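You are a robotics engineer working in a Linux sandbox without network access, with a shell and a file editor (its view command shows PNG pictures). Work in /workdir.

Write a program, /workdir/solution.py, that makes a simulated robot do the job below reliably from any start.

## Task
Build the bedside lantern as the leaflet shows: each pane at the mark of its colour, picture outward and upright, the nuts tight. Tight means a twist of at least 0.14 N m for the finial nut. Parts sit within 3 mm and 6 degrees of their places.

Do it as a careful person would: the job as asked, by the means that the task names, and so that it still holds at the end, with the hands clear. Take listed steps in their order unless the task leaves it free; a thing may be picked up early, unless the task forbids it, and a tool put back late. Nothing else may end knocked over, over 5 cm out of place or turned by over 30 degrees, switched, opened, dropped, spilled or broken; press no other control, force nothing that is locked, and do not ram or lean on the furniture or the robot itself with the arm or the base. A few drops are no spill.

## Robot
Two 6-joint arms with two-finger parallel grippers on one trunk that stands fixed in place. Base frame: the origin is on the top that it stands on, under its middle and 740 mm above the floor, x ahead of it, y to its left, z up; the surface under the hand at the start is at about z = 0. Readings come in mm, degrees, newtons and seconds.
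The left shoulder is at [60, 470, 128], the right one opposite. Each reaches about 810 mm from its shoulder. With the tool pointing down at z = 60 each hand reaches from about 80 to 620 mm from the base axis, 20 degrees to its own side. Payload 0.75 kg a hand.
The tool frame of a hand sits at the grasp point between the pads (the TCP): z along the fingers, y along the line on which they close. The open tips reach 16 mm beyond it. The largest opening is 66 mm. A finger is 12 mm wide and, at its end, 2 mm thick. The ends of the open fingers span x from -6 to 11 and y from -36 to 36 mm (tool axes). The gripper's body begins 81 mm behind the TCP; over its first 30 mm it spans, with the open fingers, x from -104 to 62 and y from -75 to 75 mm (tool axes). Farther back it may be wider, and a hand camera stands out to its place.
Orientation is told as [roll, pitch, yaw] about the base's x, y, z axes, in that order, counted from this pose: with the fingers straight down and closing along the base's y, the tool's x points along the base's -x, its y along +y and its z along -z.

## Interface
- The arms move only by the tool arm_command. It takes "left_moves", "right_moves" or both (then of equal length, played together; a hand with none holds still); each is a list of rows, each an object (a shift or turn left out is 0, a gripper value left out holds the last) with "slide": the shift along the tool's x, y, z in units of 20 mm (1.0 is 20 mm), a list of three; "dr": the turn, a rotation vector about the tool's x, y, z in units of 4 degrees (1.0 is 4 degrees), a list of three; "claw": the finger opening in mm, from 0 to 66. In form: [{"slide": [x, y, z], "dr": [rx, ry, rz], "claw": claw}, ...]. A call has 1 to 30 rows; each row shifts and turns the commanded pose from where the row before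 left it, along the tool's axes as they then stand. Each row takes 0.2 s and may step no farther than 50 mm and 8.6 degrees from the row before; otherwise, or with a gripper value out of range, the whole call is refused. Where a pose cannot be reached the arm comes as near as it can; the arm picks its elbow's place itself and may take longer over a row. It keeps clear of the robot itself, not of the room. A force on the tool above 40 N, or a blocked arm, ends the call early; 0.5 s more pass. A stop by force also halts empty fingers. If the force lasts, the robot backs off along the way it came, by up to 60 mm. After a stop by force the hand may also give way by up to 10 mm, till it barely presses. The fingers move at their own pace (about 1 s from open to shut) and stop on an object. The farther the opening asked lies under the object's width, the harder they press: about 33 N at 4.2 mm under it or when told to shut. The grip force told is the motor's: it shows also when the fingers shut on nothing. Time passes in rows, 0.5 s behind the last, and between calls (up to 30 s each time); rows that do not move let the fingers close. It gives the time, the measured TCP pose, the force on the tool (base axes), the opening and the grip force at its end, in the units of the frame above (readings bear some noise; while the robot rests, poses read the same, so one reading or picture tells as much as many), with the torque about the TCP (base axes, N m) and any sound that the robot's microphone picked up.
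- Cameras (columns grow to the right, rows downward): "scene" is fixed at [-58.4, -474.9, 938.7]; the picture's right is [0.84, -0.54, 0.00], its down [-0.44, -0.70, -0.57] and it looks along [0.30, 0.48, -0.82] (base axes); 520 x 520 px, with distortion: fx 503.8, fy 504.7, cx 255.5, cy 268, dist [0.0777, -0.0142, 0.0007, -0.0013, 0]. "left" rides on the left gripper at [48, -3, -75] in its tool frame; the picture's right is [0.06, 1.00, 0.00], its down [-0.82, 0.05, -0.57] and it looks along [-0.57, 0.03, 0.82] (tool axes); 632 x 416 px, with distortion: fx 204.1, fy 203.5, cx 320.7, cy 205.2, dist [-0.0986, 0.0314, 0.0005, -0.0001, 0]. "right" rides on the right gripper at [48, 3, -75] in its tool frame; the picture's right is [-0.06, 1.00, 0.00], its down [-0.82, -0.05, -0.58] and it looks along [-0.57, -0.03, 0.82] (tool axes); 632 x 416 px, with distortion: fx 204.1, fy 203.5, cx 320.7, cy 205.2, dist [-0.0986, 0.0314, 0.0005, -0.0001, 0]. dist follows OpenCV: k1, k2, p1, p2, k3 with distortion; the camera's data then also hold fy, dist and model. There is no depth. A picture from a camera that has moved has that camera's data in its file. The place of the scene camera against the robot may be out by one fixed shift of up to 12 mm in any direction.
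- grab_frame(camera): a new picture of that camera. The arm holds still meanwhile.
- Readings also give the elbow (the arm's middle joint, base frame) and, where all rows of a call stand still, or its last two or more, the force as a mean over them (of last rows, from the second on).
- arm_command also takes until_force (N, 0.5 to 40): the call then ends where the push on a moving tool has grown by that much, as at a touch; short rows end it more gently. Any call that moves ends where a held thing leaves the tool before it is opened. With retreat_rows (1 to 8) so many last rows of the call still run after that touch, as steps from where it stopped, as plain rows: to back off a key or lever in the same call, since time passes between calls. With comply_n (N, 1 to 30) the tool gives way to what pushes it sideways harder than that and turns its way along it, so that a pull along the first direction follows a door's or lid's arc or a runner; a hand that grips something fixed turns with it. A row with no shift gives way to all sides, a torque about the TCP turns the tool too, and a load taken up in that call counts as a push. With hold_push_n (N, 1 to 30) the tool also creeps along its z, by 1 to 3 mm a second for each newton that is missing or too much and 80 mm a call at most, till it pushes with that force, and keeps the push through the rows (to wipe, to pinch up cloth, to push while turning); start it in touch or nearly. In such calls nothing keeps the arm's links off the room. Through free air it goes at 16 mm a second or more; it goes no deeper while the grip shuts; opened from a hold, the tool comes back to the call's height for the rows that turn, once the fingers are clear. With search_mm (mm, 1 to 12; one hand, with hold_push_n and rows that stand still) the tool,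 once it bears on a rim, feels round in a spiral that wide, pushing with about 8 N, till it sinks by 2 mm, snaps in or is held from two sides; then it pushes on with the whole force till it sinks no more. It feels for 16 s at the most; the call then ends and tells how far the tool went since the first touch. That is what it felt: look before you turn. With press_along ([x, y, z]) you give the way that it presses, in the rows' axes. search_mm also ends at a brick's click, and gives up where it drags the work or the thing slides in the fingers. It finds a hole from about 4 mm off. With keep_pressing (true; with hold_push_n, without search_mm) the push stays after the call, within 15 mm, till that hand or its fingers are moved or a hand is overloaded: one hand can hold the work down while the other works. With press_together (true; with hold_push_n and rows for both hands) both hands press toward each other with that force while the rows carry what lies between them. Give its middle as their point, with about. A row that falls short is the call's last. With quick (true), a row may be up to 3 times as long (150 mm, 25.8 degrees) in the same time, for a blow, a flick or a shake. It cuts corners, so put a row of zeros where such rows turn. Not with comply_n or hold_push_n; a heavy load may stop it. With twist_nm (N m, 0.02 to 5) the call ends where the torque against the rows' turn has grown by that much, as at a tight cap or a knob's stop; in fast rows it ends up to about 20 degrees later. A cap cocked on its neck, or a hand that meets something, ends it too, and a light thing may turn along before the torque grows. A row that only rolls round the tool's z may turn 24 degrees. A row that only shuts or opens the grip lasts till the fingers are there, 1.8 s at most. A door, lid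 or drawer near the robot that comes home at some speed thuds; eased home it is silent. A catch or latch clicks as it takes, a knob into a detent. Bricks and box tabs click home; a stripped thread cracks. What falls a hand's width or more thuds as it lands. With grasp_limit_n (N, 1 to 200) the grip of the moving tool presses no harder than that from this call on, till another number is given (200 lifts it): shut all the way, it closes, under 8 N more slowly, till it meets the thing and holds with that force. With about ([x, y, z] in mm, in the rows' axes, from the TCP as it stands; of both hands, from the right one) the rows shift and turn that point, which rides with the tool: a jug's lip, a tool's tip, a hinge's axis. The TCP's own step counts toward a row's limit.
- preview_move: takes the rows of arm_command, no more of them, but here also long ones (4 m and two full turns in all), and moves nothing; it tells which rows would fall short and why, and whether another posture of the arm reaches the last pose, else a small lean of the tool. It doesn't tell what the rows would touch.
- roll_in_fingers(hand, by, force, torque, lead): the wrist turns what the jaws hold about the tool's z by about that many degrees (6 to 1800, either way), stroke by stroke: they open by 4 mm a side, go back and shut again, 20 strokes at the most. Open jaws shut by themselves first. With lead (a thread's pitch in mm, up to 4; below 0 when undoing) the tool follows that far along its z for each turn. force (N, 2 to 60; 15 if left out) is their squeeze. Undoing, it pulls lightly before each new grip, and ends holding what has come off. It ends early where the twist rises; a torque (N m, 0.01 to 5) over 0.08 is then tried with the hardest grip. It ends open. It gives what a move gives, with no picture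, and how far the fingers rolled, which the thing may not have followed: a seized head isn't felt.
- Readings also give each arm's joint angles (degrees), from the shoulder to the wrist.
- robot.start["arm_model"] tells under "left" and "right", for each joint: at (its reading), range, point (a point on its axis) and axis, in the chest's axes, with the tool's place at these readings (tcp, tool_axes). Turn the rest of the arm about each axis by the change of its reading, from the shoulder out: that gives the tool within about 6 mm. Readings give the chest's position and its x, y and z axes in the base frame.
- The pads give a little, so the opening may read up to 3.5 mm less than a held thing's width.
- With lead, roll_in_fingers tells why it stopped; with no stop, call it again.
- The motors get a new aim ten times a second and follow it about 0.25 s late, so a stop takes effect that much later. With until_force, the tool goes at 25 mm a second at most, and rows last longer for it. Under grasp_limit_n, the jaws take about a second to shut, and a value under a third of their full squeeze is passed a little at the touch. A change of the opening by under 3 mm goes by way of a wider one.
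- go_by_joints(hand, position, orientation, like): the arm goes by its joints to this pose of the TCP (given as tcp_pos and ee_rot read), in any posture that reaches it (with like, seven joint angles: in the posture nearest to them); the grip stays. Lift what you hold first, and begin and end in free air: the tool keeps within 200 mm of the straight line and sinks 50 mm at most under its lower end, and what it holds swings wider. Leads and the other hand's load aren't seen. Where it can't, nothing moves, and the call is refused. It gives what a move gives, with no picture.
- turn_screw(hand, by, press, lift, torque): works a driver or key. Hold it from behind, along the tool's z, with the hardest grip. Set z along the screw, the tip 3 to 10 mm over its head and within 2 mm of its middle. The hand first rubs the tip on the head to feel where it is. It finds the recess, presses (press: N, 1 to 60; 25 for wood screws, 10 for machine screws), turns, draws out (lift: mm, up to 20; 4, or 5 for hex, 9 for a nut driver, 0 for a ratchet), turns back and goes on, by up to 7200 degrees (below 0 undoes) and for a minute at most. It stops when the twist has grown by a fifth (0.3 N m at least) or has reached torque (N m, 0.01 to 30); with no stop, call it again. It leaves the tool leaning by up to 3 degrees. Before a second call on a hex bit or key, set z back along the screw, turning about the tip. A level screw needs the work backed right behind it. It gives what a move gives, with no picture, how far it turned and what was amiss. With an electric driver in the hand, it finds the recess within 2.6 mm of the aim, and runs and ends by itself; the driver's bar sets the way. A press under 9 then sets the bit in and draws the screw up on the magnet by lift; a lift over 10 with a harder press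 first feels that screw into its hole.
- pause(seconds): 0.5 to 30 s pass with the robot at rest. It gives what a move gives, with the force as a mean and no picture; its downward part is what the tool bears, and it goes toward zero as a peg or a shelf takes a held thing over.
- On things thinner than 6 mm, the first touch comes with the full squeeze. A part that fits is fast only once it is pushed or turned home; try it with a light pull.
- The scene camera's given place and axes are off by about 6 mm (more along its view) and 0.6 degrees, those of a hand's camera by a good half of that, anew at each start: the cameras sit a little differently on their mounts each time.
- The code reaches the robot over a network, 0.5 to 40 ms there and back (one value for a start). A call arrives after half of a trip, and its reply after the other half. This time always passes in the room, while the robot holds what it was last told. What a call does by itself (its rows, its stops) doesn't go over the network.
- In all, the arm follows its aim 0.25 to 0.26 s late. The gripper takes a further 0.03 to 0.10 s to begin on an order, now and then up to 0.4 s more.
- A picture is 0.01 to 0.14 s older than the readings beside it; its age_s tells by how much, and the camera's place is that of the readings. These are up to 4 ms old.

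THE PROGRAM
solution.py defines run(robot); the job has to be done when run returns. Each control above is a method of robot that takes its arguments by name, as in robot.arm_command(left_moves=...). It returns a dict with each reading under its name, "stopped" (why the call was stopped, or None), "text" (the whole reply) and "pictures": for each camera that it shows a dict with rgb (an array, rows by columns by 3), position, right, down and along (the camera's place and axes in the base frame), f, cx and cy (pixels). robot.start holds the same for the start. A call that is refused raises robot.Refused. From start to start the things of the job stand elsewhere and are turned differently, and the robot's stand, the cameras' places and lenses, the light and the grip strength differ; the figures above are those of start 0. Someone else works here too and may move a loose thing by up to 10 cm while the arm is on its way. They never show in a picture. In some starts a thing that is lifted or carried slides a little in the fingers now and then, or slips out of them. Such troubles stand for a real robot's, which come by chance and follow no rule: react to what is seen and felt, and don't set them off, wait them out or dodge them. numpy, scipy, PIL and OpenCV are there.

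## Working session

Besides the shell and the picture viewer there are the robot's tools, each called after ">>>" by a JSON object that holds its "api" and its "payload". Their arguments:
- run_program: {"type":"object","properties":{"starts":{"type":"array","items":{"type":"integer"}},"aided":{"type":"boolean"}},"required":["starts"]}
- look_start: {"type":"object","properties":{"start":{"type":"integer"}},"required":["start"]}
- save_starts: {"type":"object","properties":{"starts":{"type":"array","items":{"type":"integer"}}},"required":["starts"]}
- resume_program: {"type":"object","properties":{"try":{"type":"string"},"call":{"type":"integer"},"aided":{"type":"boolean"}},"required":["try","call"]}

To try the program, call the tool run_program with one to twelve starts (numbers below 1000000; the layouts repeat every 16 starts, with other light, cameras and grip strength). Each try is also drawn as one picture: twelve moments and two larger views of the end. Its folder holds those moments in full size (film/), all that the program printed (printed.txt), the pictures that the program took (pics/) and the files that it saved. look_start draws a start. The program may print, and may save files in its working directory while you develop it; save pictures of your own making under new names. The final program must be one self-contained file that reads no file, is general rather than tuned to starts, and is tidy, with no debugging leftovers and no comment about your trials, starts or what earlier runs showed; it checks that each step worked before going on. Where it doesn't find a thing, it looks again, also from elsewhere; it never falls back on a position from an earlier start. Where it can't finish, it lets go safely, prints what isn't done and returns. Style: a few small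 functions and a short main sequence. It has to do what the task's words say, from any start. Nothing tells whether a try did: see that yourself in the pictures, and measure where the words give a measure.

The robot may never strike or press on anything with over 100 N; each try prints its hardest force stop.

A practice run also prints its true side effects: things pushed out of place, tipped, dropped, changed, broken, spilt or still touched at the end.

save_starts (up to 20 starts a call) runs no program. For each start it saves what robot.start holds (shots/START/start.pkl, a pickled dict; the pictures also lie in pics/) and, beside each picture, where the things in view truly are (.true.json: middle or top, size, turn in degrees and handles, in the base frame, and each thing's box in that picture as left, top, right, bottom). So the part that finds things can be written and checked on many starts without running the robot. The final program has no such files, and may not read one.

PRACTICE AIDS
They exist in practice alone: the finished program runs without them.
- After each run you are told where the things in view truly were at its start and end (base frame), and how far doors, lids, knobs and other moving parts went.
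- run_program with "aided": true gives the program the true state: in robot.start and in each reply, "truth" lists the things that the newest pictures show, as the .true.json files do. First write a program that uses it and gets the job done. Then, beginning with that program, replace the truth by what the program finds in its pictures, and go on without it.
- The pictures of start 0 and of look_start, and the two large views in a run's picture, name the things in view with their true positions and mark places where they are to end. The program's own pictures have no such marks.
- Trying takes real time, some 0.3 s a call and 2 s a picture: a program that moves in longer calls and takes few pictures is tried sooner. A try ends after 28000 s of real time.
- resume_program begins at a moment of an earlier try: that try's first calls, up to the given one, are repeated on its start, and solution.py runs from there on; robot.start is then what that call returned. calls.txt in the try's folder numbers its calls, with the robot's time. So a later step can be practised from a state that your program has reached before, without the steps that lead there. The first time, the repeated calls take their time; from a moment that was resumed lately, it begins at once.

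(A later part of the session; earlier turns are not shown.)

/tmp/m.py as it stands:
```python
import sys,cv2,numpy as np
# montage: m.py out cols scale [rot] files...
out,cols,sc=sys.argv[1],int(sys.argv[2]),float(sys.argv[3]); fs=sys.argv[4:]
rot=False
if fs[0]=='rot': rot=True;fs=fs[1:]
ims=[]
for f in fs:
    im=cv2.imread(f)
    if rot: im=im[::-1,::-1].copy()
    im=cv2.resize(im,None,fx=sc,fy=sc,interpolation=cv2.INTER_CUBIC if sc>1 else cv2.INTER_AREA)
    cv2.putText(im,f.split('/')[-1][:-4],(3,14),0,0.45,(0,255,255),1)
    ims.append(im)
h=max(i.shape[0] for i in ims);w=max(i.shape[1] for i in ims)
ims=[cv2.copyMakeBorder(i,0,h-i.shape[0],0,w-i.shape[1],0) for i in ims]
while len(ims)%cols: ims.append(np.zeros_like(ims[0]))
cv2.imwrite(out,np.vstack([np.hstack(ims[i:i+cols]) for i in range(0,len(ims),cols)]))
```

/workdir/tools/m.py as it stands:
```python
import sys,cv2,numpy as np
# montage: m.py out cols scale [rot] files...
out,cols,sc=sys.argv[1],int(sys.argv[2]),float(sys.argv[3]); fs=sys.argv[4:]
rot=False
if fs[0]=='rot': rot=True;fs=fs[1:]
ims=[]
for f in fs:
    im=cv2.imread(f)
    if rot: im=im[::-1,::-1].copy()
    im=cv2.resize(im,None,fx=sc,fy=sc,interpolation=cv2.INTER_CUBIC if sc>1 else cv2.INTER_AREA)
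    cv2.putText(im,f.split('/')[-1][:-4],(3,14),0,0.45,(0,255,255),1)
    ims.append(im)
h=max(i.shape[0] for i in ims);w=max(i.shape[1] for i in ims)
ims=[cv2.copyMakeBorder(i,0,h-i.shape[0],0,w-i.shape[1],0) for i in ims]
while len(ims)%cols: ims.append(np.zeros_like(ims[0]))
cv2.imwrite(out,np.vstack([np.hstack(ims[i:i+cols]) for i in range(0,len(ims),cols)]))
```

```bash
cd /workdir/runs/037_start0; grep -v ' look' log.txt | awk '$1>330' | grep -v carry | grep -v CHECK_HOLD | cut -c1-170; grep -v ' look' log.txt | awk '$1>=880 && $1<=975' | cut -c1-150
```

```text
saved s00 at call 50
SITE [275.0 27.0 8.7] from [275.0 27.0 8.7 -0.3 -0.0 -12.3]
saved s01 at call 101
374 SET_DOWN l t 376.7 gap 21.1 [208.3 -9.9 123.2] [1.0 -0.0 -0.9 -0.6 -1.5 -0.4] true[207 -9 87]y-102.0t0 d[-1 1 -0]
377 RELEASE l t 381.7 gap 38.2 [209.3 -6.7 167.8] [-55.0 -55.0 18.0 -0.0 -0.0 -90.0] true[207 -9 87]y-102.0t0 d[-1 0 -0]
377 PLAN post [208 -9 27] right lean -20.0 effort [0, 5] to [316 -32 28] last 0.3 s
399 PICK r t 407.9 gap 21.1 [208.8 -10.6 291.2] [0.0 0.0 -2.5 0.6 -0.1 0.3] true[208 -11 257]y-102.0t0 d[-1 -0 -0]
402 WATCH l t 413.5 gap 66.1 [188.7 96.6 275.4]
437 SET_DOWN r t 436.0 gap 21.1 [313.4 -31.0 121.2] [-0.0 0.1 -2.8 0.2 1.1 -0.2] true[312 -31 87]y-102.0t0 d[-1 0 -0]
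440 RELEASE r t 441.4 gap 38.2 [309.1 -33.1 166.0] [55.0 -55.0 18.0 0.0 0.0 90.0] true[312 -31 87]y-102.0t0 d[-1 1 -0]
440 DONE post t 413.5 cpu 39 base [271.5 33.5 9.1 -0.1 -0.0 -12.4]
saved s02 at call 440
440 PLAN post [227 256 9] left lean -20.0 effort [0, 6] to [206 -8 27] last 0.2 s
452 PICK l t 456.2 gap 21.2 [225.8 259.2 136.7] [0.3 0.2 -1.6 0.5 -0.5 -0.5] true[224 260 102]y-90.0t1 d[-2 0 0]
455 WATCH r t 466.5 gap 66.1 [336.6 -128.1 264.7]
578 MISHAP in set_down the post does not go in
588 SET_DOWN l t 563.2 gap 21.1 [227.8 255.4 104.0] [0.1 -0.1 -1.6 -0.6 0.9 -0.4] true[226 256 69]y-90.0t0 d[-1 0 -0]
591 RELEASE l t 568.5 gap 38.2 [224.6 261.1 157.0] [-120.1 206.2 8.1 -0.0 0.2 -0.1] true[226 256 69]y-90.0t0 d[-1 -0 1]
591 BACK_OFF l t 568.5 gap 38.2 [224.6 261.1 157.0] [-120.1 206.2 8.1 -0.0 0.2 -0.1] true[226 256 69]y-90.0t0 d[-1 -0 1]
597 INSPECT base True [269.7 35.2 8.7] tilt 0 true[269 36 86]y-103.0t0 d[-1 1 0]
603 INSPECT post True [226.9 255.9 8.6] tilt 0 true[225 256 69]y-90.0t0 d[-2 0 0]
603 PLAN post [227 256 9] left lean -30.0 effort [1, 6] to [203 -5 27] last 0.3 s
620 PICK l t 610.1 gap 21.1 [224.5 256.1 136.5] [-0.3 0.0 -3.2 -0.1 -0.9 -0.3] true[225 257 103]y-90.0t1 d[-1 0 -0]
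623 WATCH r t 618.7 gap 66.1 [331.5 -127.9 273.6]
706 SET_DOWN l t 676.8 gap 21.1 [199.6 -4.6 120.4] [-0.3 -0.1 -3.3 -0.5 -0.2 0.0] true[200 -5 87]y-104.0t0 d[-1 -0 -0]
709 RELEASE l t 682.3 gap 38.2 [200.9 -1.7 168.2] [-55.0 -55.0 18.0 0.0 0.0 -0.0] true[200 -5 87]y-104.0t0 d[-0 -1 -0]
709 DONE post t 682.3 cpu 55 base [266.7 35.7 9.1 -0.1 -0.1 -13.7]
saved s03 at call 709
709 PLAN post [226 322 9] left lean -20.0 effort [5, 1] to [333 76 27] last 0.3 s
722 PICK l t 698.8 gap 21.2 [226.7 324.5 137.5] [-0.1 0.2 -2.4 0.8 -0.7 -0.0] true[226 325 103]y-91.0t0 d[-1 0 -0]
725 WATCH r t 706.4 gap 66.1 [425.4 -73.2 265.6]
756 SET_DOWN l t 726.8 gap 21.2 [333.5 75.9 121.8] [-0.4 0.1 -2.1 0.6 0.1 0.2] true[333 76 87]y-103.0t0 d[-1 -0 -1]
759 RELEASE l t 732.6 gap 38.2 [333.2 77.1 168.8] [55.0 55.0 18.0 0.0 0.0 0.0] true[333 76 87]y-103.0t0 d[-0 -0 -0]
759 DONE post t 732.6 cpu 58 base [266.8 35.9 9.1 -0.1 -0.1 -13.9]
saved s04 at call 759
759 PLAN post [226 389 9] left lean -0.0 effort [1, 1] to [227 103 27] last 0.3 s
772 PICK l t 749.0 gap 21.1 [227.5 386.8 137.0] [0.4 -0.1 -1.8 -0.4 -1.4 0.3] true[223 387 103]y-90.0t1 d[-2 -0 0]
775 WATCH r t 758.0 gap 66.1 [355.9 -19.2 271.1]
806 SET_DOWN l t 778.4 gap 21.1 [226.0 98.5 121.2] [0.1 0.1 -1.7 0.1 -0.3 -0.3] true[226 102 87]y166.0t0 d[-1 0 0]
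809 RELEASE l t 783.7 gap 38.2 [225.7 101.1 169.3] [-55.0 55.0 18.0 -0.0 -0.0 -90.0] true[226 102 87]y166.0t0 d[-1 -0 -0]
809 DONE post t 783.7 cpu 61 base [267.2 35.4 9.2 -0.2 0.0 -13.6]
saved s05 at call 809
809 PLAN yellow pane [327 220 9] left lean -20.0 effort [3, 70] to [254 -18 31] last 0.5 s
822 PICK l t 799.2 gap 1.8 [325.8 221.8 134.4] [0.7 -0.1 -1.0 -0.4 -0.7 -0.0] true[323 222 96]y-90.0t1 d[-2 -0 -0]
825 WATCH r t 809.2 gap 66.1 [381.1 -142.7 259.5]
886 SET_DOWN l t 850.8 gap 1.8 [253.7 -17.4 127.1] [1.2 -0.3 -3.1 0.6 -1.6 -0.3] true[253 -18 88]y-14.0t0 d[0 0 -3]
889 RELEASE l t 855.7 gap 18.7 [253.5 -14.9 171.7] [-0.0 -55.0 22.0 -0.0 -0.0 -90.0] true[253 -18 88]y-14.0t0 d[-0 -1 -1]
889 DONE yellow pane t 855.7 cpu 66 base [266.6 36.0 9.0 -0.2 0.1 -13.9]
saved s06 at call 889
889 PLAN green pane [327 355 10] left lean -10.0 effort [15, 34] to [320 23 31] last 0.5 s
902 PICK l t 872.7 gap 1.8 [319.0 345.4 135.8] [0.8 0.0 -1.1 0.0 0.6 -0.2] true[320 359 98]y-90.0t3 d[-1 0 -0]
905 WATCH r t 884.2 gap 66.1 [413.1 -130.6 246.9]
1028 MISHAP in set_down the green pane does not go in
1040 SET_DOWN l t 986.9 gap 1.8 [321.3 339.8 106.6] [0.5 -0.1 2.3 -0.7 8.3 -0.2] true[322 356 67]y-90.0t3 d[-2 1 1]
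1043 RELEASE l t 991.3 gap 18.7 [319.6 342.9 154.2] [-20.2 305.2 8.9 -5.9 -0.1 179.8] true[322 356 67]y-90.0t3 d[-1 1 1]
1043 BACK_OFF l t 991.3 gap 18.7 [319.6 342.9 154.2] [-20.2 305.2 8.9 -5.9 -0.1 179.8] true[322 356 67]y-90.0t3 d[-1 1 1]
1049 INSPECT base True [267.1 35.3 8.6] tilt 0 true[266 36 86]y-104.0t0 d[-1 1 0]
1055 INSPECT green pane True [327.6 354.5 8.8] tilt 4 true[322 356 66]y-90.0t4 d[-2 1 -0]
1055 PLAN green pane [328 354 9] left lean 20.0 effort [0, 65] to [320 22 31] last 0.5 s
1069 PICK l t 1032.3 gap 1.8 [317.5 348.7 133.0] [0.6 -0.2 -1.7 -0.2 0.8 -0.0] true[317 358 99]y-90.0t3 d[-2 2 1]
1072 WATCH r t 1042.6 gap 66.1 [409.8 -131.8 253.0]
1168 MISHAP in set_down the green pane does not go in
1198 SET_DOWN l t 1133.9 gap 2.2 [325.5 341.4 80.0] [21.9 -4.9 -8.5 4.5 -32.5 5.3] true[326 354 66]y-90.0t11 d[8 -1 0]
1201 RELEASE l t 1139.1 gap 18.9 [309.2 342.7 140.8] [-20.4 304.2 8.6 5.4 -0.2 -179.8] true[326 354 66]y-90.0t11 d[3 -0 -0]
1201 BACK_OFF l t 1139.1 gap 18.9 [309.2 342.7 140.8] [-20.4 304.2 8.6 5.4 -0.2 -179.8] true[326 354 66]y-90.0t11 d[3 -0 -0]
1207 INSPECT base True [269.5 33.6 9.0] tilt 0 true[269 34 86]y-102.0t0 d[-1 0 -0]
1213 INSPECT green pane False [326.5 354.2 8.7] tilt 3 true[300 354 20]y-92.0t99 d[-23 -0 -46]
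END 1260 cpu 90
880   carry 3 -> 6.4 [0.5 0.8 3.4 0.1 0.1 -0.0] F [-1 1 1] gap 1.8 
881   carry 3 -> 0.4 [1.1 0.4 -2.6 0.1 -0.2 0.0] F [-0 -5 2] gap 1.8 
882   carry 0 -> 0.1 [1.0 -0.1 0.1 0.0 -0.2 0.0] F [0 -0 1] gap 1.8 
883   carry -2 -> -0.5 [0.8 -0.3 1.5 0.0 -0.2 0.0] F [0 -6 6] gap 1.8 
884 CHECK_HOLD l t 850.8 gap 1.8 [253.6 -17.2 127.4] [1.6 -0.1 -3.3 -0.1 -1.8 -0.0] true[253 -18 88]y-14.0t0 d[0 -1 -3]
886 SET_DOWN l t 850.8 gap 1.8 [253.7 -17.4 127.1] [1.2 -0.3 -3.1 0.6 -1.6 -0.3] true[253 -18 88]y-14.0t0 d[0 0 -3]
889 RELEASE l t 855.7 gap 18.7 [253.5 -14.9 171.7] [-0.0 -55.0 22.0 -0.0 -0.0 -90.0] true[253 -18 88]y-14.0t0 d[-0 -1 -1]
889 DONE yellow pane t 855.7 cpu 66 base [266.6 36.0 9.0 -0.2 0.1 -13.9]
889 PLAN green pane [327 355 10] left lean -10.0 effort [15, 34] to [320 23 31] last 0.5 s
900   carry 6 -> -0.1 [2.7 -0.5 -5.9 -0.2 -0.4 0.1] F [0 -0 -5] gap 1.8 
901   carry 35 -> 31.7 [3.9 -4.4 -3.0 -0.8 -1.0 -0.0] F [0 -0 -5] gap 1.8 
902 CHECK_HOLD l t 872.7 gap 1.8 [319.0 345.4 135.8] [0.8 0.0 -1.1 0.0 0.6 -0.2] true[320 359 98]y-90.0t3 d[-1 0 -0]
902 PICK l t 872.7 gap 1.8 [319.0 345.4 135.8] [0.8 0.0 -1.1 0.0 0.6 -0.2] true[320 359 98]y-90.0t3 d[-1 0 -0]
904 CHECK_HOLD l t 879.3 gap 1.8 [321.9 35.9 274.0] [-0.4 0.0 2.9 -0.2 1.7 -0.1] true[317 25 232]y77.0t3 d[-1 2 0]
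905 WATCH r t 884.2 gap 66.1 [413.1 -130.6 246.9]
908   carry 138 -> 125.1 [0.0 0.4 -12.9 1.0 0.8 -0.2] F [9 -13 7] gap 1.8 
909   carry 130 -> 129.3 [-0.0 -0.5 -0.7 -0.1 0.2 -0.1] F [9 -14 7] gap 1.8 
912   carry 124 -> 123.8 [-0.1 0.6 -0.2 -0.3 -0.2 0.0] F [9 -13 6] gap 1.8 
913   carry 120 -> 124.6 [-0.3 1.5 4.6 -0.2 -0.2 0.0] F [-4 5 -7] gap 1.8 
916   carry 118 -> 122.8 [2.0 -0.4 4.8 -0.5 -0.6 0.2] F [4 -5 5] gap 1.8 
922   carry 114 -> 116.3 [1.9 -0.2 2.3 -0.3 -0.3 0.3] F [2 -4 3] gap 1.8 
923   carry 110 -> 104.8 [-0.6 0.5 -5.2 0.3 0.3 -0.1] F [8 -9 4] gap 1.8 
924   carry 86 -> 83.2 [-0.4 0.4 -2.8 0.4 0.4 -0.1] F [8 -11 3] gap 1.8 
925   carry 61 -> 60.6 [0.7 0.4 -0.4 0.2 0.0 0.2] F [7 -11 3] gap 1.8 
926   carry 36 -> 35.2 [-0.7 0.4 -0.8 -0.1 -0.2 -0.1] F [7 -11 2] gap 1.8 
927   carry 8 -> 15.1 [0.1 0.4 7.1 -0.3 -0.7 -0.1] F [4 -6 1] gap 1.8 
928   carry 8 -> 12.8 [-0.2 -0.3 4.8 -0.5 -0.5 -0.1] F [-2 3 -0] gap 1.8 
929 CHECK_HOLD l t 900.5 gap 1.8 [322.9 37.6 142.5] [-2.5 0.0 -2.7 -0.4 8.2 -0.1] true[319 24 101]y76.0t1 d[-1 -2 -5]
932   carry 25 -> 13.6 [0.4 3.1 -11.4 1.5 1.1 -0.0] F [5 -8 2] gap 2.0 
933   carry 45 -> 36.6 [0.4 2.1 -8.4 0.4 0.3 0.1] F [2 -2 -6] gap 1.8 
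934   carry 70 -> 71.8 [0.5 1.8 1.8 -0.2 0.0 0.1] F [1 1 -5] gap 1.8 
935   carry 95 -> 96.9 [0.3 1.6 1.9 -0.5 -0.0 0.2] F [0 3 -5] gap 1.8 
936   carry 120 -> 133.8 [-5.1 -5.7 13.8 -1.2 -1.0 -0.5] F [-6 9 -6] gap 1.8 
937   carry 151 -> 151.3 [-0.9 -0.8 0.3 -0.1 -0.2 -0.2] F [-9 10 -8] gap 1.8 
938 CHECK_HOLD l t 908.0 gap 1.8 [321.9 38.2 275.9] [2.0 0.0 4.3 -0.2 1.9 -0.1] true[317 22 235]y76.0t2 d[-1 1 1]
941   carry 138 -> 137.2 [1.1 -0.3 -0.8 -0.1 0.0 0.1] F [-7 11 -7] gap 1.8 
942   carry 130 -> 127.7 [2.7 -1.1 -2.3 0.2 0.3 0.3] F [5 -7 6] gap 1.8 
945   carry 124 -> 115.9 [-0.6 -0.2 -8.1 0.8 0.7 0.0] F [9 -13 6] gap 1.8 
946   carry 120 -> 120.1 [-0.9 -0.4 0.1 0.1 -0.1 -0.5] F [8 -13 6] gap 1.8 
949   carry 118 -> 118.5 [-0.5 -0.1 0.5 0.0 -0.0 -0.4] F [8 -14 6] gap 1.8 
950   carry 114 -> 114.2 [0.4 -0.1 0.2 0.0 0.1 0.3] F [8 -13 6] gap 1.8 
951   carry 110 -> 111.8 [-0.5 -0.4 1.8 -0.3 -0.0 0.1] F [8 -14 5] gap 1.8 
952   carry 86 -> 109.3 [-1.3 -6.9 23.3 -2.2 -2.2 -0.6] F [4 -10 16] gap 1.8 
953 CHECK_HOLD l t 916.0 gap 1.8 [317.7 34.4 241.2] [-0.7 -0.0 3.7 -0.4 8.8 0.0] true[315 23 199]y76.0t7 d[-1 1 1]
956   carry 120 -> 113.5 [-0.4 1.4 -6.5 0.9 0.4 0.2] F [4 -9 13] gap 1.8 
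957   carry 151 -> 141.4 [2.1 8.6 -9.6 0.9 0.9 0.3] F [-8 10 -7] gap 1.8 
958 CHECK_HOLD l t 919.1 gap 1.8 [329.1 44.7 271.7] [1.2 0.1 6.3 -0.0 10.0 -0.3] true[324 31 230]y77.0t3 d[-1 -0 4]
961   carry 138 -> 133.3 [1.7 -0.3 -4.7 0.5 0.5 0.2] F [7 -9 6] gap 1.8 
962   carry 130 -> 126.8 [0.8 -0.9 -3.2 0.0 0.2 0.3] F [8 -11 5] gap 1.8 
965   carry 124 -> 123.7 [-0.5 0.3 -0.3 -0.1 -0.0 -0.1] F [9 -11 5] gap 1.8 
966   carry 120 -> 120.0 [0.3 -0.3 -0.0 -0.1 -0.1 -0.2] F [8 -11 5] gap 1.8 
969   carry 118 -> 118.8 [0.3 -0.3 0.8 0.0 -0.1 -0.2] F [8 -10 4] gap 1.8 
970   carry 114 -> 112.7 [-0.7 0.8 -1.3 0.2 0.3 0.2] F [9 -10 5] gap 1.8 
971   carry 110 -> 110.0 [0.2 0.2 -0.0 -0.1 0.1 0.2] F [8 -10 5] gap 1.8 
972   carry 86 -> 87.8 [-0.5 -0.4 1.8 -0.2 -0.1 0.1] F [8 -11 2] gap 1.8 
973   carry 61 -> 63.5 [0.9 -0.1 2.5 0.0 -0.4 0.3] F [6 -6 3] gap 1.8 
974   carry 36 -> 41.1 [0.4 -0.2 5.1 -0.3 -0.5 -0.2] F [0 -1 0] gap 1.8 
975   carry 36 -> 39.5 [0.2 -0.4 3.5 -0.3 -0.4 -0.2] F [-2 2 1] gap 1.8 
```

```bash
cd /workdir/runs/037_start0; awk '$1>=902 && $1<=955' log.txt | grep look | cut -c1-150; python3 ../../tools/m.py /tmp/s.png 2 0.75 o0902l.jpg o0929l.jpg o0947l.jpg o0948r.jpg o0954l.jpg o0955r.jpg
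```

```text
902  look l green:0.98/0.1
904  look l green:0.96/1.3
906  look l green:0.98/0.1 base:0.85/1.5 yellow:0.84/1.7 post:0.76/1.4 post:0.92/1.8 candle:0.90/1.5
907  look r base:0.84/0.8 green:0.74/1.5 yellow:0.91/0.8 post:0.89/0.8 post:0.84/0.8 candle:0.88/0.8
910  look l green:0.97/0.0 base:0.80/0.2 yellow:0.79/0.1 post:0.73/0.2 post:0.85/0.2 candle:0.91/0.2
911  look r base:0.87/0.3 green:0.81/0.2 yellow:0.89/0.3 post:0.94/0.3 post:0.84/0.3 candle:0.90/0.3
914  look l base:0.82/0.2 green:0.95/0.0 yellow:0.45/0.2 post:0.76/0.2 post:0.83/0.2 candle:0.88/0.2
915  look r base:0.88/0.1 green:0.76/0.3 yellow:0.89/0.1 post:0.89/0.1 post:0.87/0.2 candle:0.75/0.1
929  look l green:0.85/0.2
930  look l base:0.76/0.3 green:0.87/0.2 post:0.62/0.2 post:0.86/0.3 candle:0.92/0.3
931  look r base:0.85/0.4 green:0.54/0.4 yellow:0.92/0.4 post:0.90/0.4 post:0.85/0.5
938  look l green:0.95/0.1
939  look l green:0.97/0.1 base:0.87/0.2 yellow:0.95/0.3 post:0.75/0.6 post:0.95/0.5 candle:0.92/0.2
940  look r base:0.84/0.3 green:0.43/0.2 yellow:0.90/0.3 post:0.93/0.3 post:0.74/0.3 candle:0.67/0.3
943  look l green:0.93/0.1 base:0.82/0.3 yellow:0.75/0.2 post:0.75/0.4 post:0.81/0.4 candle:0.89/0.3
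944  look r base:0.84/0.2 green:0.51/0.3 yellow:0.86/0.2 post:0.92/0.3 post:0.71/0.3 candle:0.85/0.2
947  look l base:0.80/0.2 green:0.91/0.0 yellow:0.45/0.3 post:0.75/0.3 post:0.93/0.3 candle:0.88/0.2
948  look r base:0.87/0.1 green:0.52/0.1 yellow:0.87/0.2 post:0.92/0.2 post:0.83/0.1 candle:0.72/0.1
953  look l green:0.91/0.4
954  look l base:0.78/0.4 green:0.92/0.3 yellow:0.66/0.4 post:0.66/0.4 post:0.91/0.4 candle:0.92/0.4
955  look r base:0.86/0.2 green:0.73/1.8 yellow:0.89/0.2 post:0.90/0.2 post:0.79/0.2 candle:0.79/0.2
```

View /tmp/s.png

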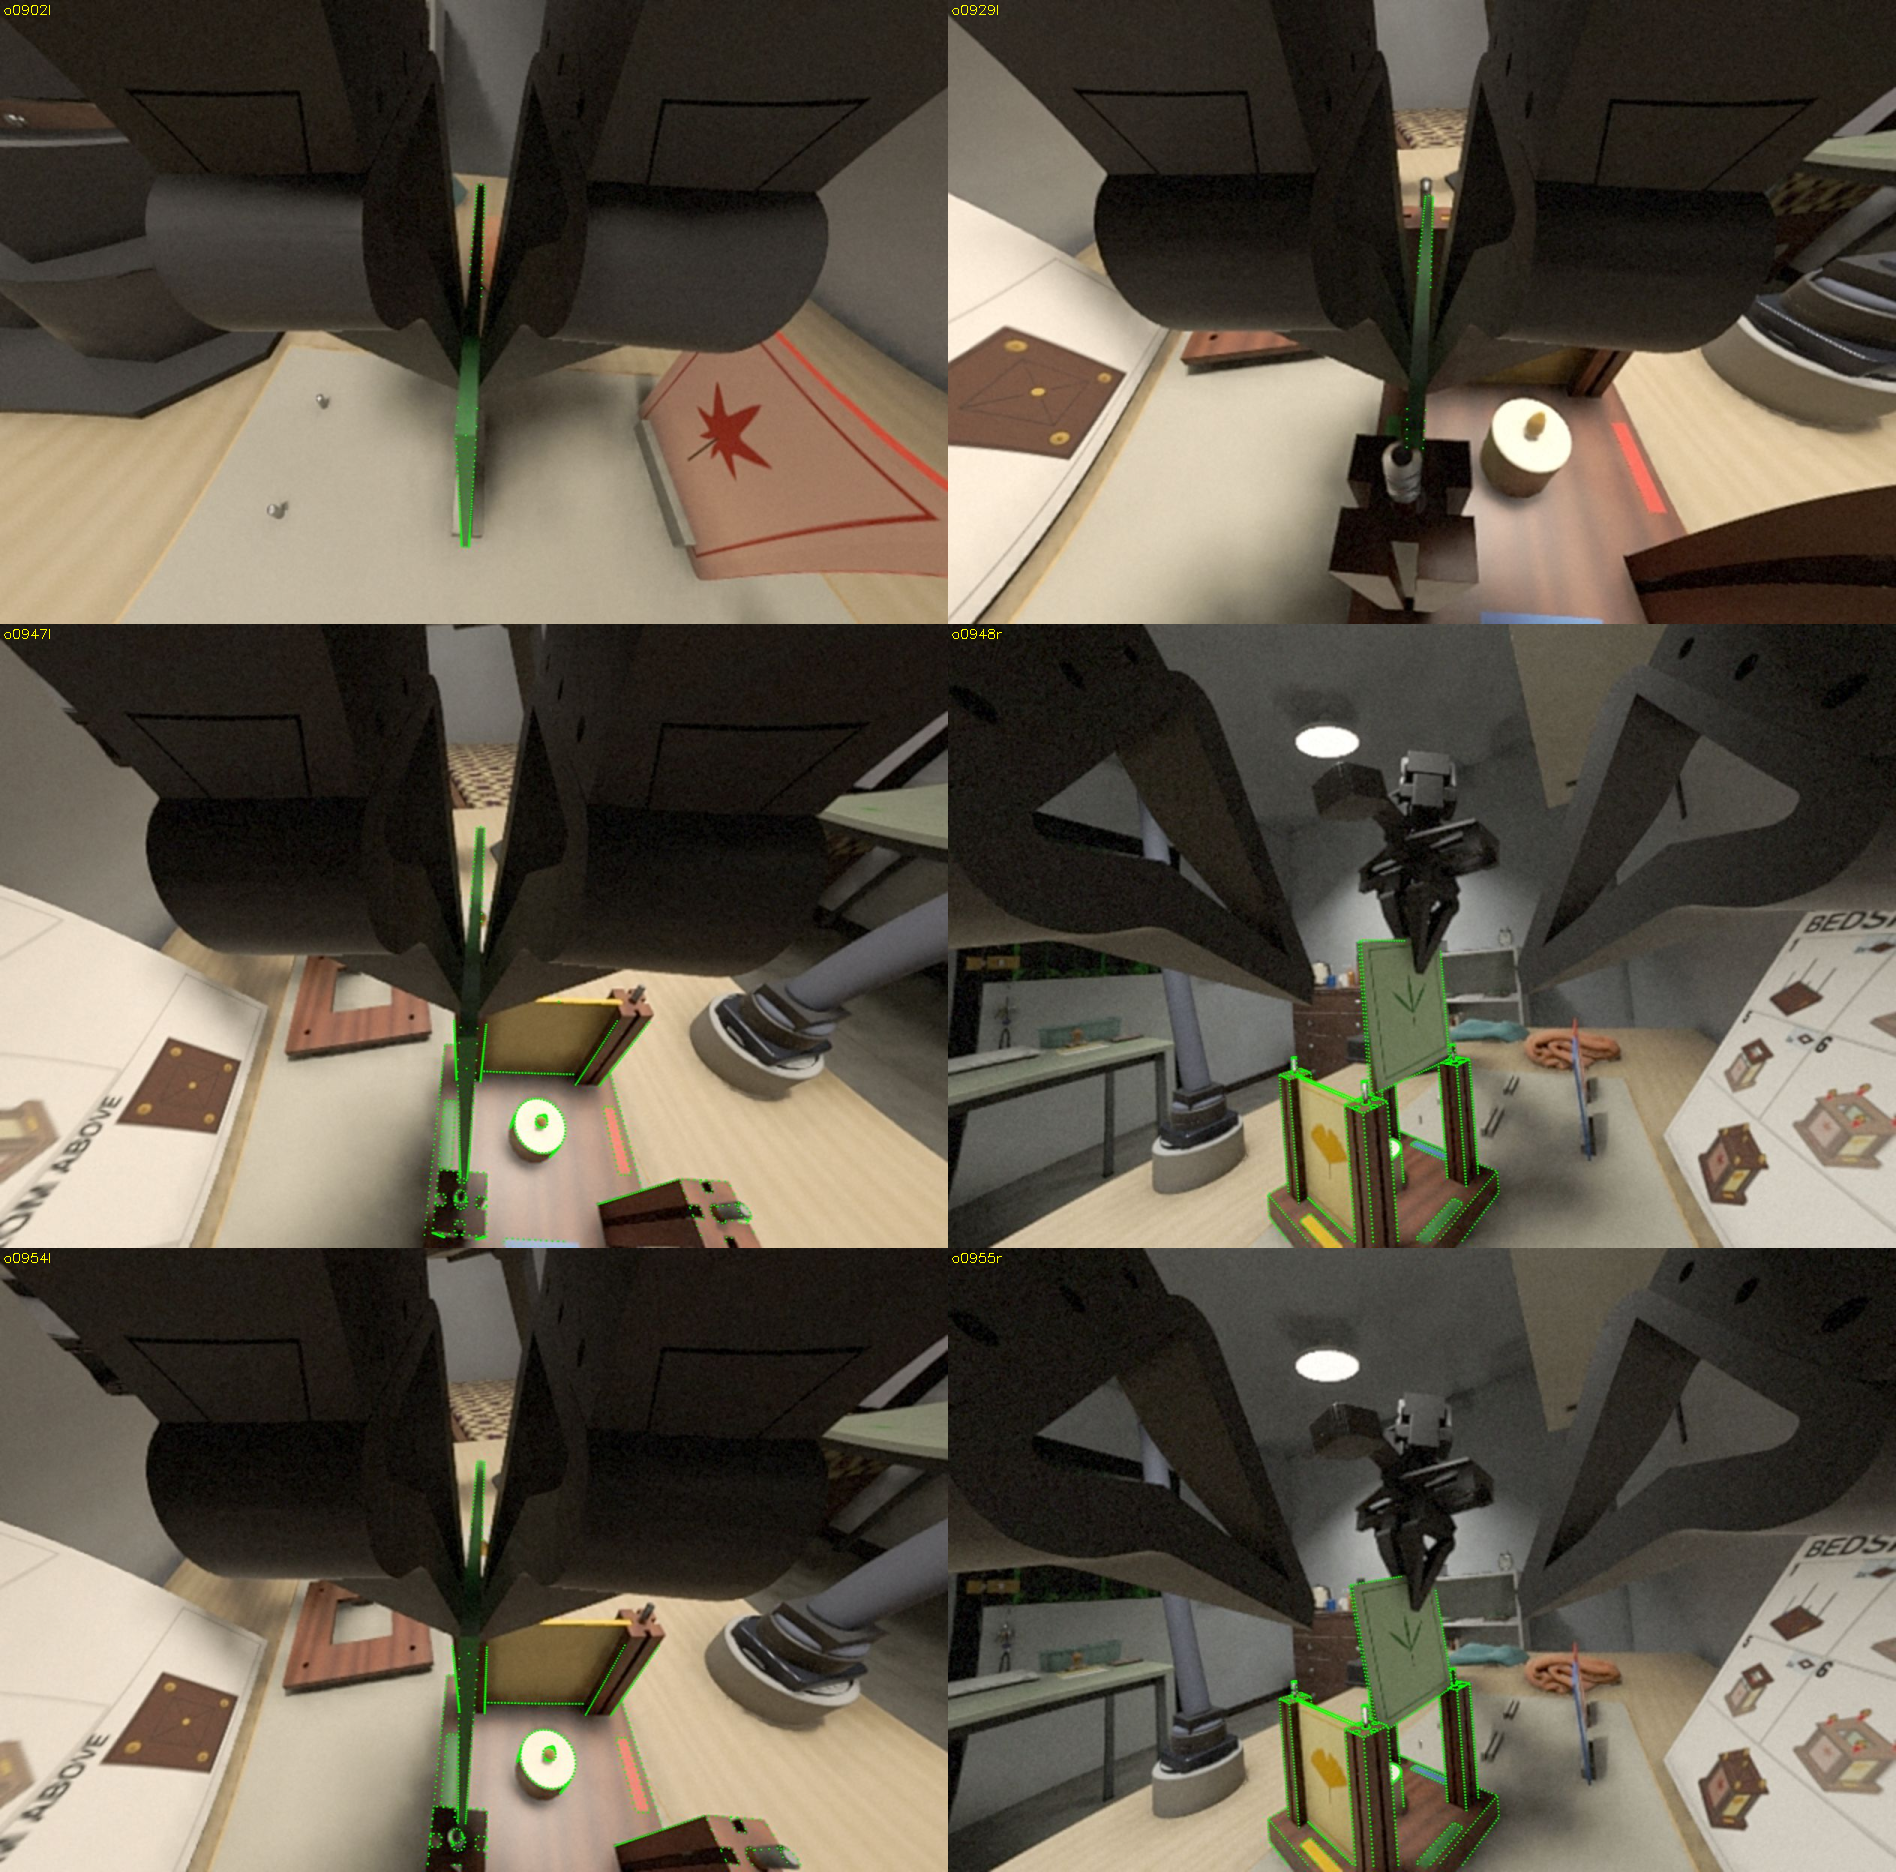

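```bash
cd /workdir/runs/037_start3; awk '$1>=88 && $1<=175 || /SITE/' log.txt | cut -c1-150 | grep -v carry | head -70;  awk '$1>175' log.txt | grep -v ' look' | grep -v carry | grep -v CHECK_HOLD | cut -c1-170
```

```text
90 RELEASE l t 122.4 gap 54.3 [121.0 -32.5 83.3] [120.0 -40.0 1.0 -0.0 -0.0 -150.0] true[126 -41 30]y14.0t2 d[6 -1 0]
97  look r candle:0.76/0.4
97  look r candle:0.83/0.7
97  look r candle:0.74/0.4
97 INSPECT candle True [120.2 -41.8 -0.4] tilt 0 true[126 -41 29]y14.0t0 d[6 1 0]
97 PLAN candle [120 -42 -0] left lean -0.0 effort [0, 13] to [320 0 27] last 1.5 s
100  look l base:0.74/0.5 top frame:0.94/0.5
100  look l candle:0.78/1.2
103  look l base:0.73/0.2 top frame:0.91/0.2
103  look l candle:0.84/0.3
113  look l candle:0.79/0.0
113 CHECK_HOLD l t 156.9 gap 36.2 [124.7 -38.7 50.6] [-1.5 0.2 -0.3 0.5 4.6 -0.5] true[127 -38 52]y15.0t2 d[4 0 1]
113 PICK l t 156.9 gap 36.2 [124.7 -38.7 50.6] [-1.5 0.2 -0.3 0.5 4.6 -0.5] true[127 -38 52]y15.0t2 d[4 0 1]
115  look l base:0.81/0.8 candle:0.62/0.0
116  look r base:0.76/1.1 candle:0.84/1.0
118  look l candle:0.72/0.0
118 CHECK_HOLD l t 162.1 gap 36.2 [321.7 1.0 81.5] [0.5 -0.1 -1.7 -0.2 0.6 0.2] true[324 1 82]y21.0t4 d[6 0 -1]
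119 WATCH r t 167.3 gap 65.9 [442.5 -120.1 139.8]
120  look l base:0.69/0.6 candle:0.70/0.0
121  look r base:0.77/1.3 candle:0.67/1.2
124  look l base:0.70/0.3 candle:0.70/0.1
125  look r base:0.75/0.1 candle:0.73/0.1
128  look l base:0.79/0.2 candle:0.60/0.0
129  look r base:0.77/0.2 candle:0.79/0.1
138  look l candle:0.64/0.0
138 CHECK_HOLD l t 177.1 gap 36.2 [323.2 -0.3 54.9] [0.8 0.0 -2.5 0.6 0.5 0.5] true[326 0 56]y22.0t0 d[7 0 -1]
139  look l base:0.78/0.2 candle:0.64/0.0
140  look r base:0.76/0.2 candle:0.77/0.1
140 SET_DOWN l t 177.1 gap 36.2 [323.2 -0.3 54.9] [0.8 0.1 -2.5 0.6 0.5 0.6] true[326 0 56]y22.0t0 d[7 0 -1]
SITE [223.8 7.8 8.7] from [319.8 -0.2 8.7 0.1 -0.3 0.2]
143  look l base:0.80/2.3 candle:0.64/0.0
145  look l base:0.77/0.5 candle:0.62/0.0
147  look l base:0.73/0.8 candle:0.66/0.0
149  look l base:0.78/0.8 candle:0.63/0.0
151  look l base:0.77/0.7 candle:0.68/0.0
153  look l base:0.75/0.8 candle:0.66/0.0
155  look l base:0.78/0.6 candle:0.67/0.0
157  look l base:0.76/0.6 candle:0.64/0.0
159  look l base:0.77/0.7 candle:0.65/0.0
161  look l base:0.76/1.4 candle:0.64/0.0
163  look l base:0.76/0.5 candle:0.63/0.0
165  look l base:0.75/0.4 candle:0.67/0.0
167  look l base:0.78/0.7 candle:0.68/0.0
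169  look l base:0.79/1.1 candle:0.65/0.0
171  look l base:0.75/0.4 candle:0.57/0.0
171 SLIDE_BASE l t 196.6 gap 36.2 [226.9 9.3 54.2] [0.8 0.0 -2.6 0.5 0.5 0.9] true[229 10 56]y29.0t1 d[6 1 -1]
174 RELEASE l t 200.8 gap 54.0 [177.7 7.7 99.2] [0.0 0.0 18.0 0.0 0.0 0.0] true[229 10 56]y29.0t1 d[4 1 1]
174 DONE candle t 200.8 cpu 27 base [225.2 8.9 8.2 0.2 -0.5 7.7]
174 PLAN post [220 140 9] left lean -0.0 effort [0, 6] to [163 56 26] STOP 0.7 s
saved s00 at call 50
SITE [223.8 7.8 8.7] from [319.8 -0.2 8.7 0.1 -0.3 0.2]
saved s01 at call 174
190 PICK l t 217.0 gap 21.3 [219.3 137.4 131.5] [0.3 0.0 -2.3 0.1 -1.2 0.3] true[225 141 98]y-90.0t1 d[6 0 0]
193 WATCH r t 225.6 gap 65.9 [283.9 -65.6 267.4]
199 MISHAP in set_down the base is not where it was
211 SET_DOWN l t 239.8 gap 21.3 [219.3 135.6 101.9] [0.3 0.0 -2.5 -0.0 -1.2 0.0] true[225 139 69]y-90.0t0 d[5 -0 1]
214 RELEASE l t 244.1 gap 38.1 [219.2 139.1 156.1] [-118.1 140.1 7.5 0.6 -0.2 -90.4] true[225 139 69]y-90.0t0 d[5 -1 2]
214 BACK_OFF l t 244.1 gap 38.1 [219.2 139.1 156.1] [-118.1 140.1 7.5 0.6 -0.2 -90.4] true[225 139 69]y-90.0t0 d[5 -1 2]
220 INSPECT base True [211.5 2.9 6.7] tilt 2 true[215 3 85]y-83.0t1 d[6 0 1]
226 INSPECT post True [219.3 138.8 8.1] tilt 0 true[225 139 69]y-90.0t0 d[6 0 1]
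226 PLAN post [219 139 8] left lean -10.0 effort [0, 0] to [150 51 23] STOP 0.9 s
243 PICK l t 282.2 gap 21.3 [217.9 138.4 132.7] [-0.5 -0.2 -2.5 -0.6 -0.5 0.1] true[223 141 99]y-90.0t0 d[5 2 0]
246 WATCH r t 289.6 gap 65.9 [269.4 -68.8 266.4]
272 SET_DOWN l t 305.7 gap 21.3 [147.3 50.6 119.5] [0.0 0.0 -0.7 -0.4 -0.2 -0.2] true[154 53 85]y-83.0t1 d[6 1 1]
275 RELEASE l t 311.0 gap 38.1 [148.9 54.6 167.9] [-55.0 55.0 18.0 -0.0 -0.0 -90.0] true[154 53 85]y-83.0t1 d[6 1 1]
275 PLAN post [150 52 24] right lean -20.0 effort [19, 0] to [271 -45 27] last 0.3 s
294 PICK r t 334.0 gap 21.3 [142.9 50.3 290.1] [-1.3 -0.1 -1.8 -0.2 -1.3 -0.3] true[150 52 257]y-83.0t2 d[6 -0 1]
297 WATCH l t 340.1 gap 65.9 [143.8 83.7 275.0]
329 SET_DOWN r t 360.5 gap 21.3 [267.2 -45.9 120.9] [-0.8 -0.0 -2.4 -0.4 -0.4 -0.3] true[273 -45 87]y-85.0t1 d[5 1 -0]
332 RELEASE r t 365.8 gap 38.1 [269.3 -47.9 169.5] [55.0 -55.0 18.0 0.0 0.0 90.0] true[273 -45 87]y-85.0t1 d[6 1 0]
332 DONE post t 340.1 cpu 39 base [209.2 3.7 7.6 -0.0 -1.5 5.8]
saved s02 at call 332
332 PLAN post [219 206 9] left lean -20.0 effort [0, 21] to [160 -57 24] last 0.2 s
345 PICK l t 381.4 gap 21.3 [219.9 211.5 135.2] [-1.1 0.2 -3.0 0.1 -0.7 -0.7] true[225 212 102]y-90.0t1 d[4 -0 -0]
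348 WATCH r t 391.1 gap 65.9 [283.7 -175.8 263.7]
450 MISHAP in set_down the post does not go in
466 SET_DOWN l t 471.2 gap 21.6 [223.2 206.6 101.3] [7.5 -0.1 21.0 0.7 2.5 -0.8] true[230 207 81]y-90.0t3 d[6 1 38]
469 RELEASE l t 476.1 gap 38.1 [209.9 222.0 159.7] [-118.2 206.4 7.3 0.1 0.2 -0.0] true[230 207 81]y-90.0t3 d[10 1 14]
469 BACK_OFF l t 476.1 gap 38.1 [209.9 222.0 159.7] [-118.2 206.4 7.3 0.1 0.2 -0.0] true[230 207 81]y-90.0t3 d[10 1 14]
475 INSPECT base True [205.0 7.1 7.0] tilt 1 true[209 7 85]y-87.0t1 d[6 -0 1]
481 INSPECT post False [219.8 206.4 7.1] tilt 0 true[225 272 69]y-91.0t0 d[5 66 2]
533 INSPECT post False [216.0 295.0 9.0] tilt 0 true[225 272 69]y-91.0t0 d[9 -23 0]
539 INSPECT post False [-57.0 -275.0 0.0] tilt 0 true[266 -44 87]y-87.0t1 d[323 231 27]
545 INSPECT post False [303.0 502.0 0.0] tilt 0 true[225 338 69]y-90.0t0 d[-78 -164 9]
END 547 cpu 60
```

```bash
cd /workdir; grep -n -A22 'def check_hold' old/*.py | head -60
```

```text
old/f_handle_old.py:49:def check_hold(arm, thing):
old/f_handle_old.py-50-    """Measures how the thing sits in the fingers, where it may have slid or swung."""
old/f_handle_old.py-51-    photo, pad = arm.photo(), arm.tool.world @ pose(PAD)
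old/f_handle_old.py-52-    down = unit(-pad[2, :3] * (1, 0, 1))
old/f_handle_old.py-53-    guesses = [pad @ pose(slide * down, swing * Y) @ inv(pad) @ thing.world for slide in range(0, 30, 5) for swing in (0, 6, -6)]
old/f_handle_old.py-54-    found, frame = best_fit(photo, arm.camera, thing, guesses, (1.5, 1.5, 2, 1.5, 1.5, 1.5))
old/f_handle_old.py-55-    thing.put(arm.tool, inv(arm.tool.world) @ frame, (1, 1, 1, 1, 1, 1.5))
old/f_handle_old.py-56-    return look(arm, [thing], photo)
old/f_handle_old.py-57-
old/f_handle_old.py-58-
old/f_handle_old.py-59-def pick(arm, thing, grasp):
old/f_handle_old.py-60-    """Takes the thing and lifts it a little."""
old/f_handle_old.py-61-    arm.travel(shifted(thing.world @ grasp.tool, (grasp.depth + 45) * Z), grasp.opening)
old/f_handle_old.py-62-    look(arm)
old/f_handle_old.py-63-    for height in (grasp.depth + 25, grasp.depth + 10, 8, 0):
old/f_handle_old.py-64-        arm.slide(shifted(thing.world @ grasp.tool, height * Z))
old/f_handle_old.py-65-        if height == grasp.depth + 10:
old/f_handle_old.py-66-            look(arm, [thing])
old/f_handle_old.py-67-    arm.grip(0, 4)
old/f_handle_old.py-68-    thing.put(arm.tool, inv(arm.tool.world) @ thing.world, (1, 1.5, 1, 1.5, 1.5, 2))
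old/f_handle_old.py-69-    arm.slide(shifted(arm.tool.world, 45 * Z))
old/f_handle_old.py-70-    check_hold(arm, thing)
old/f_handle_old.py-71-
```

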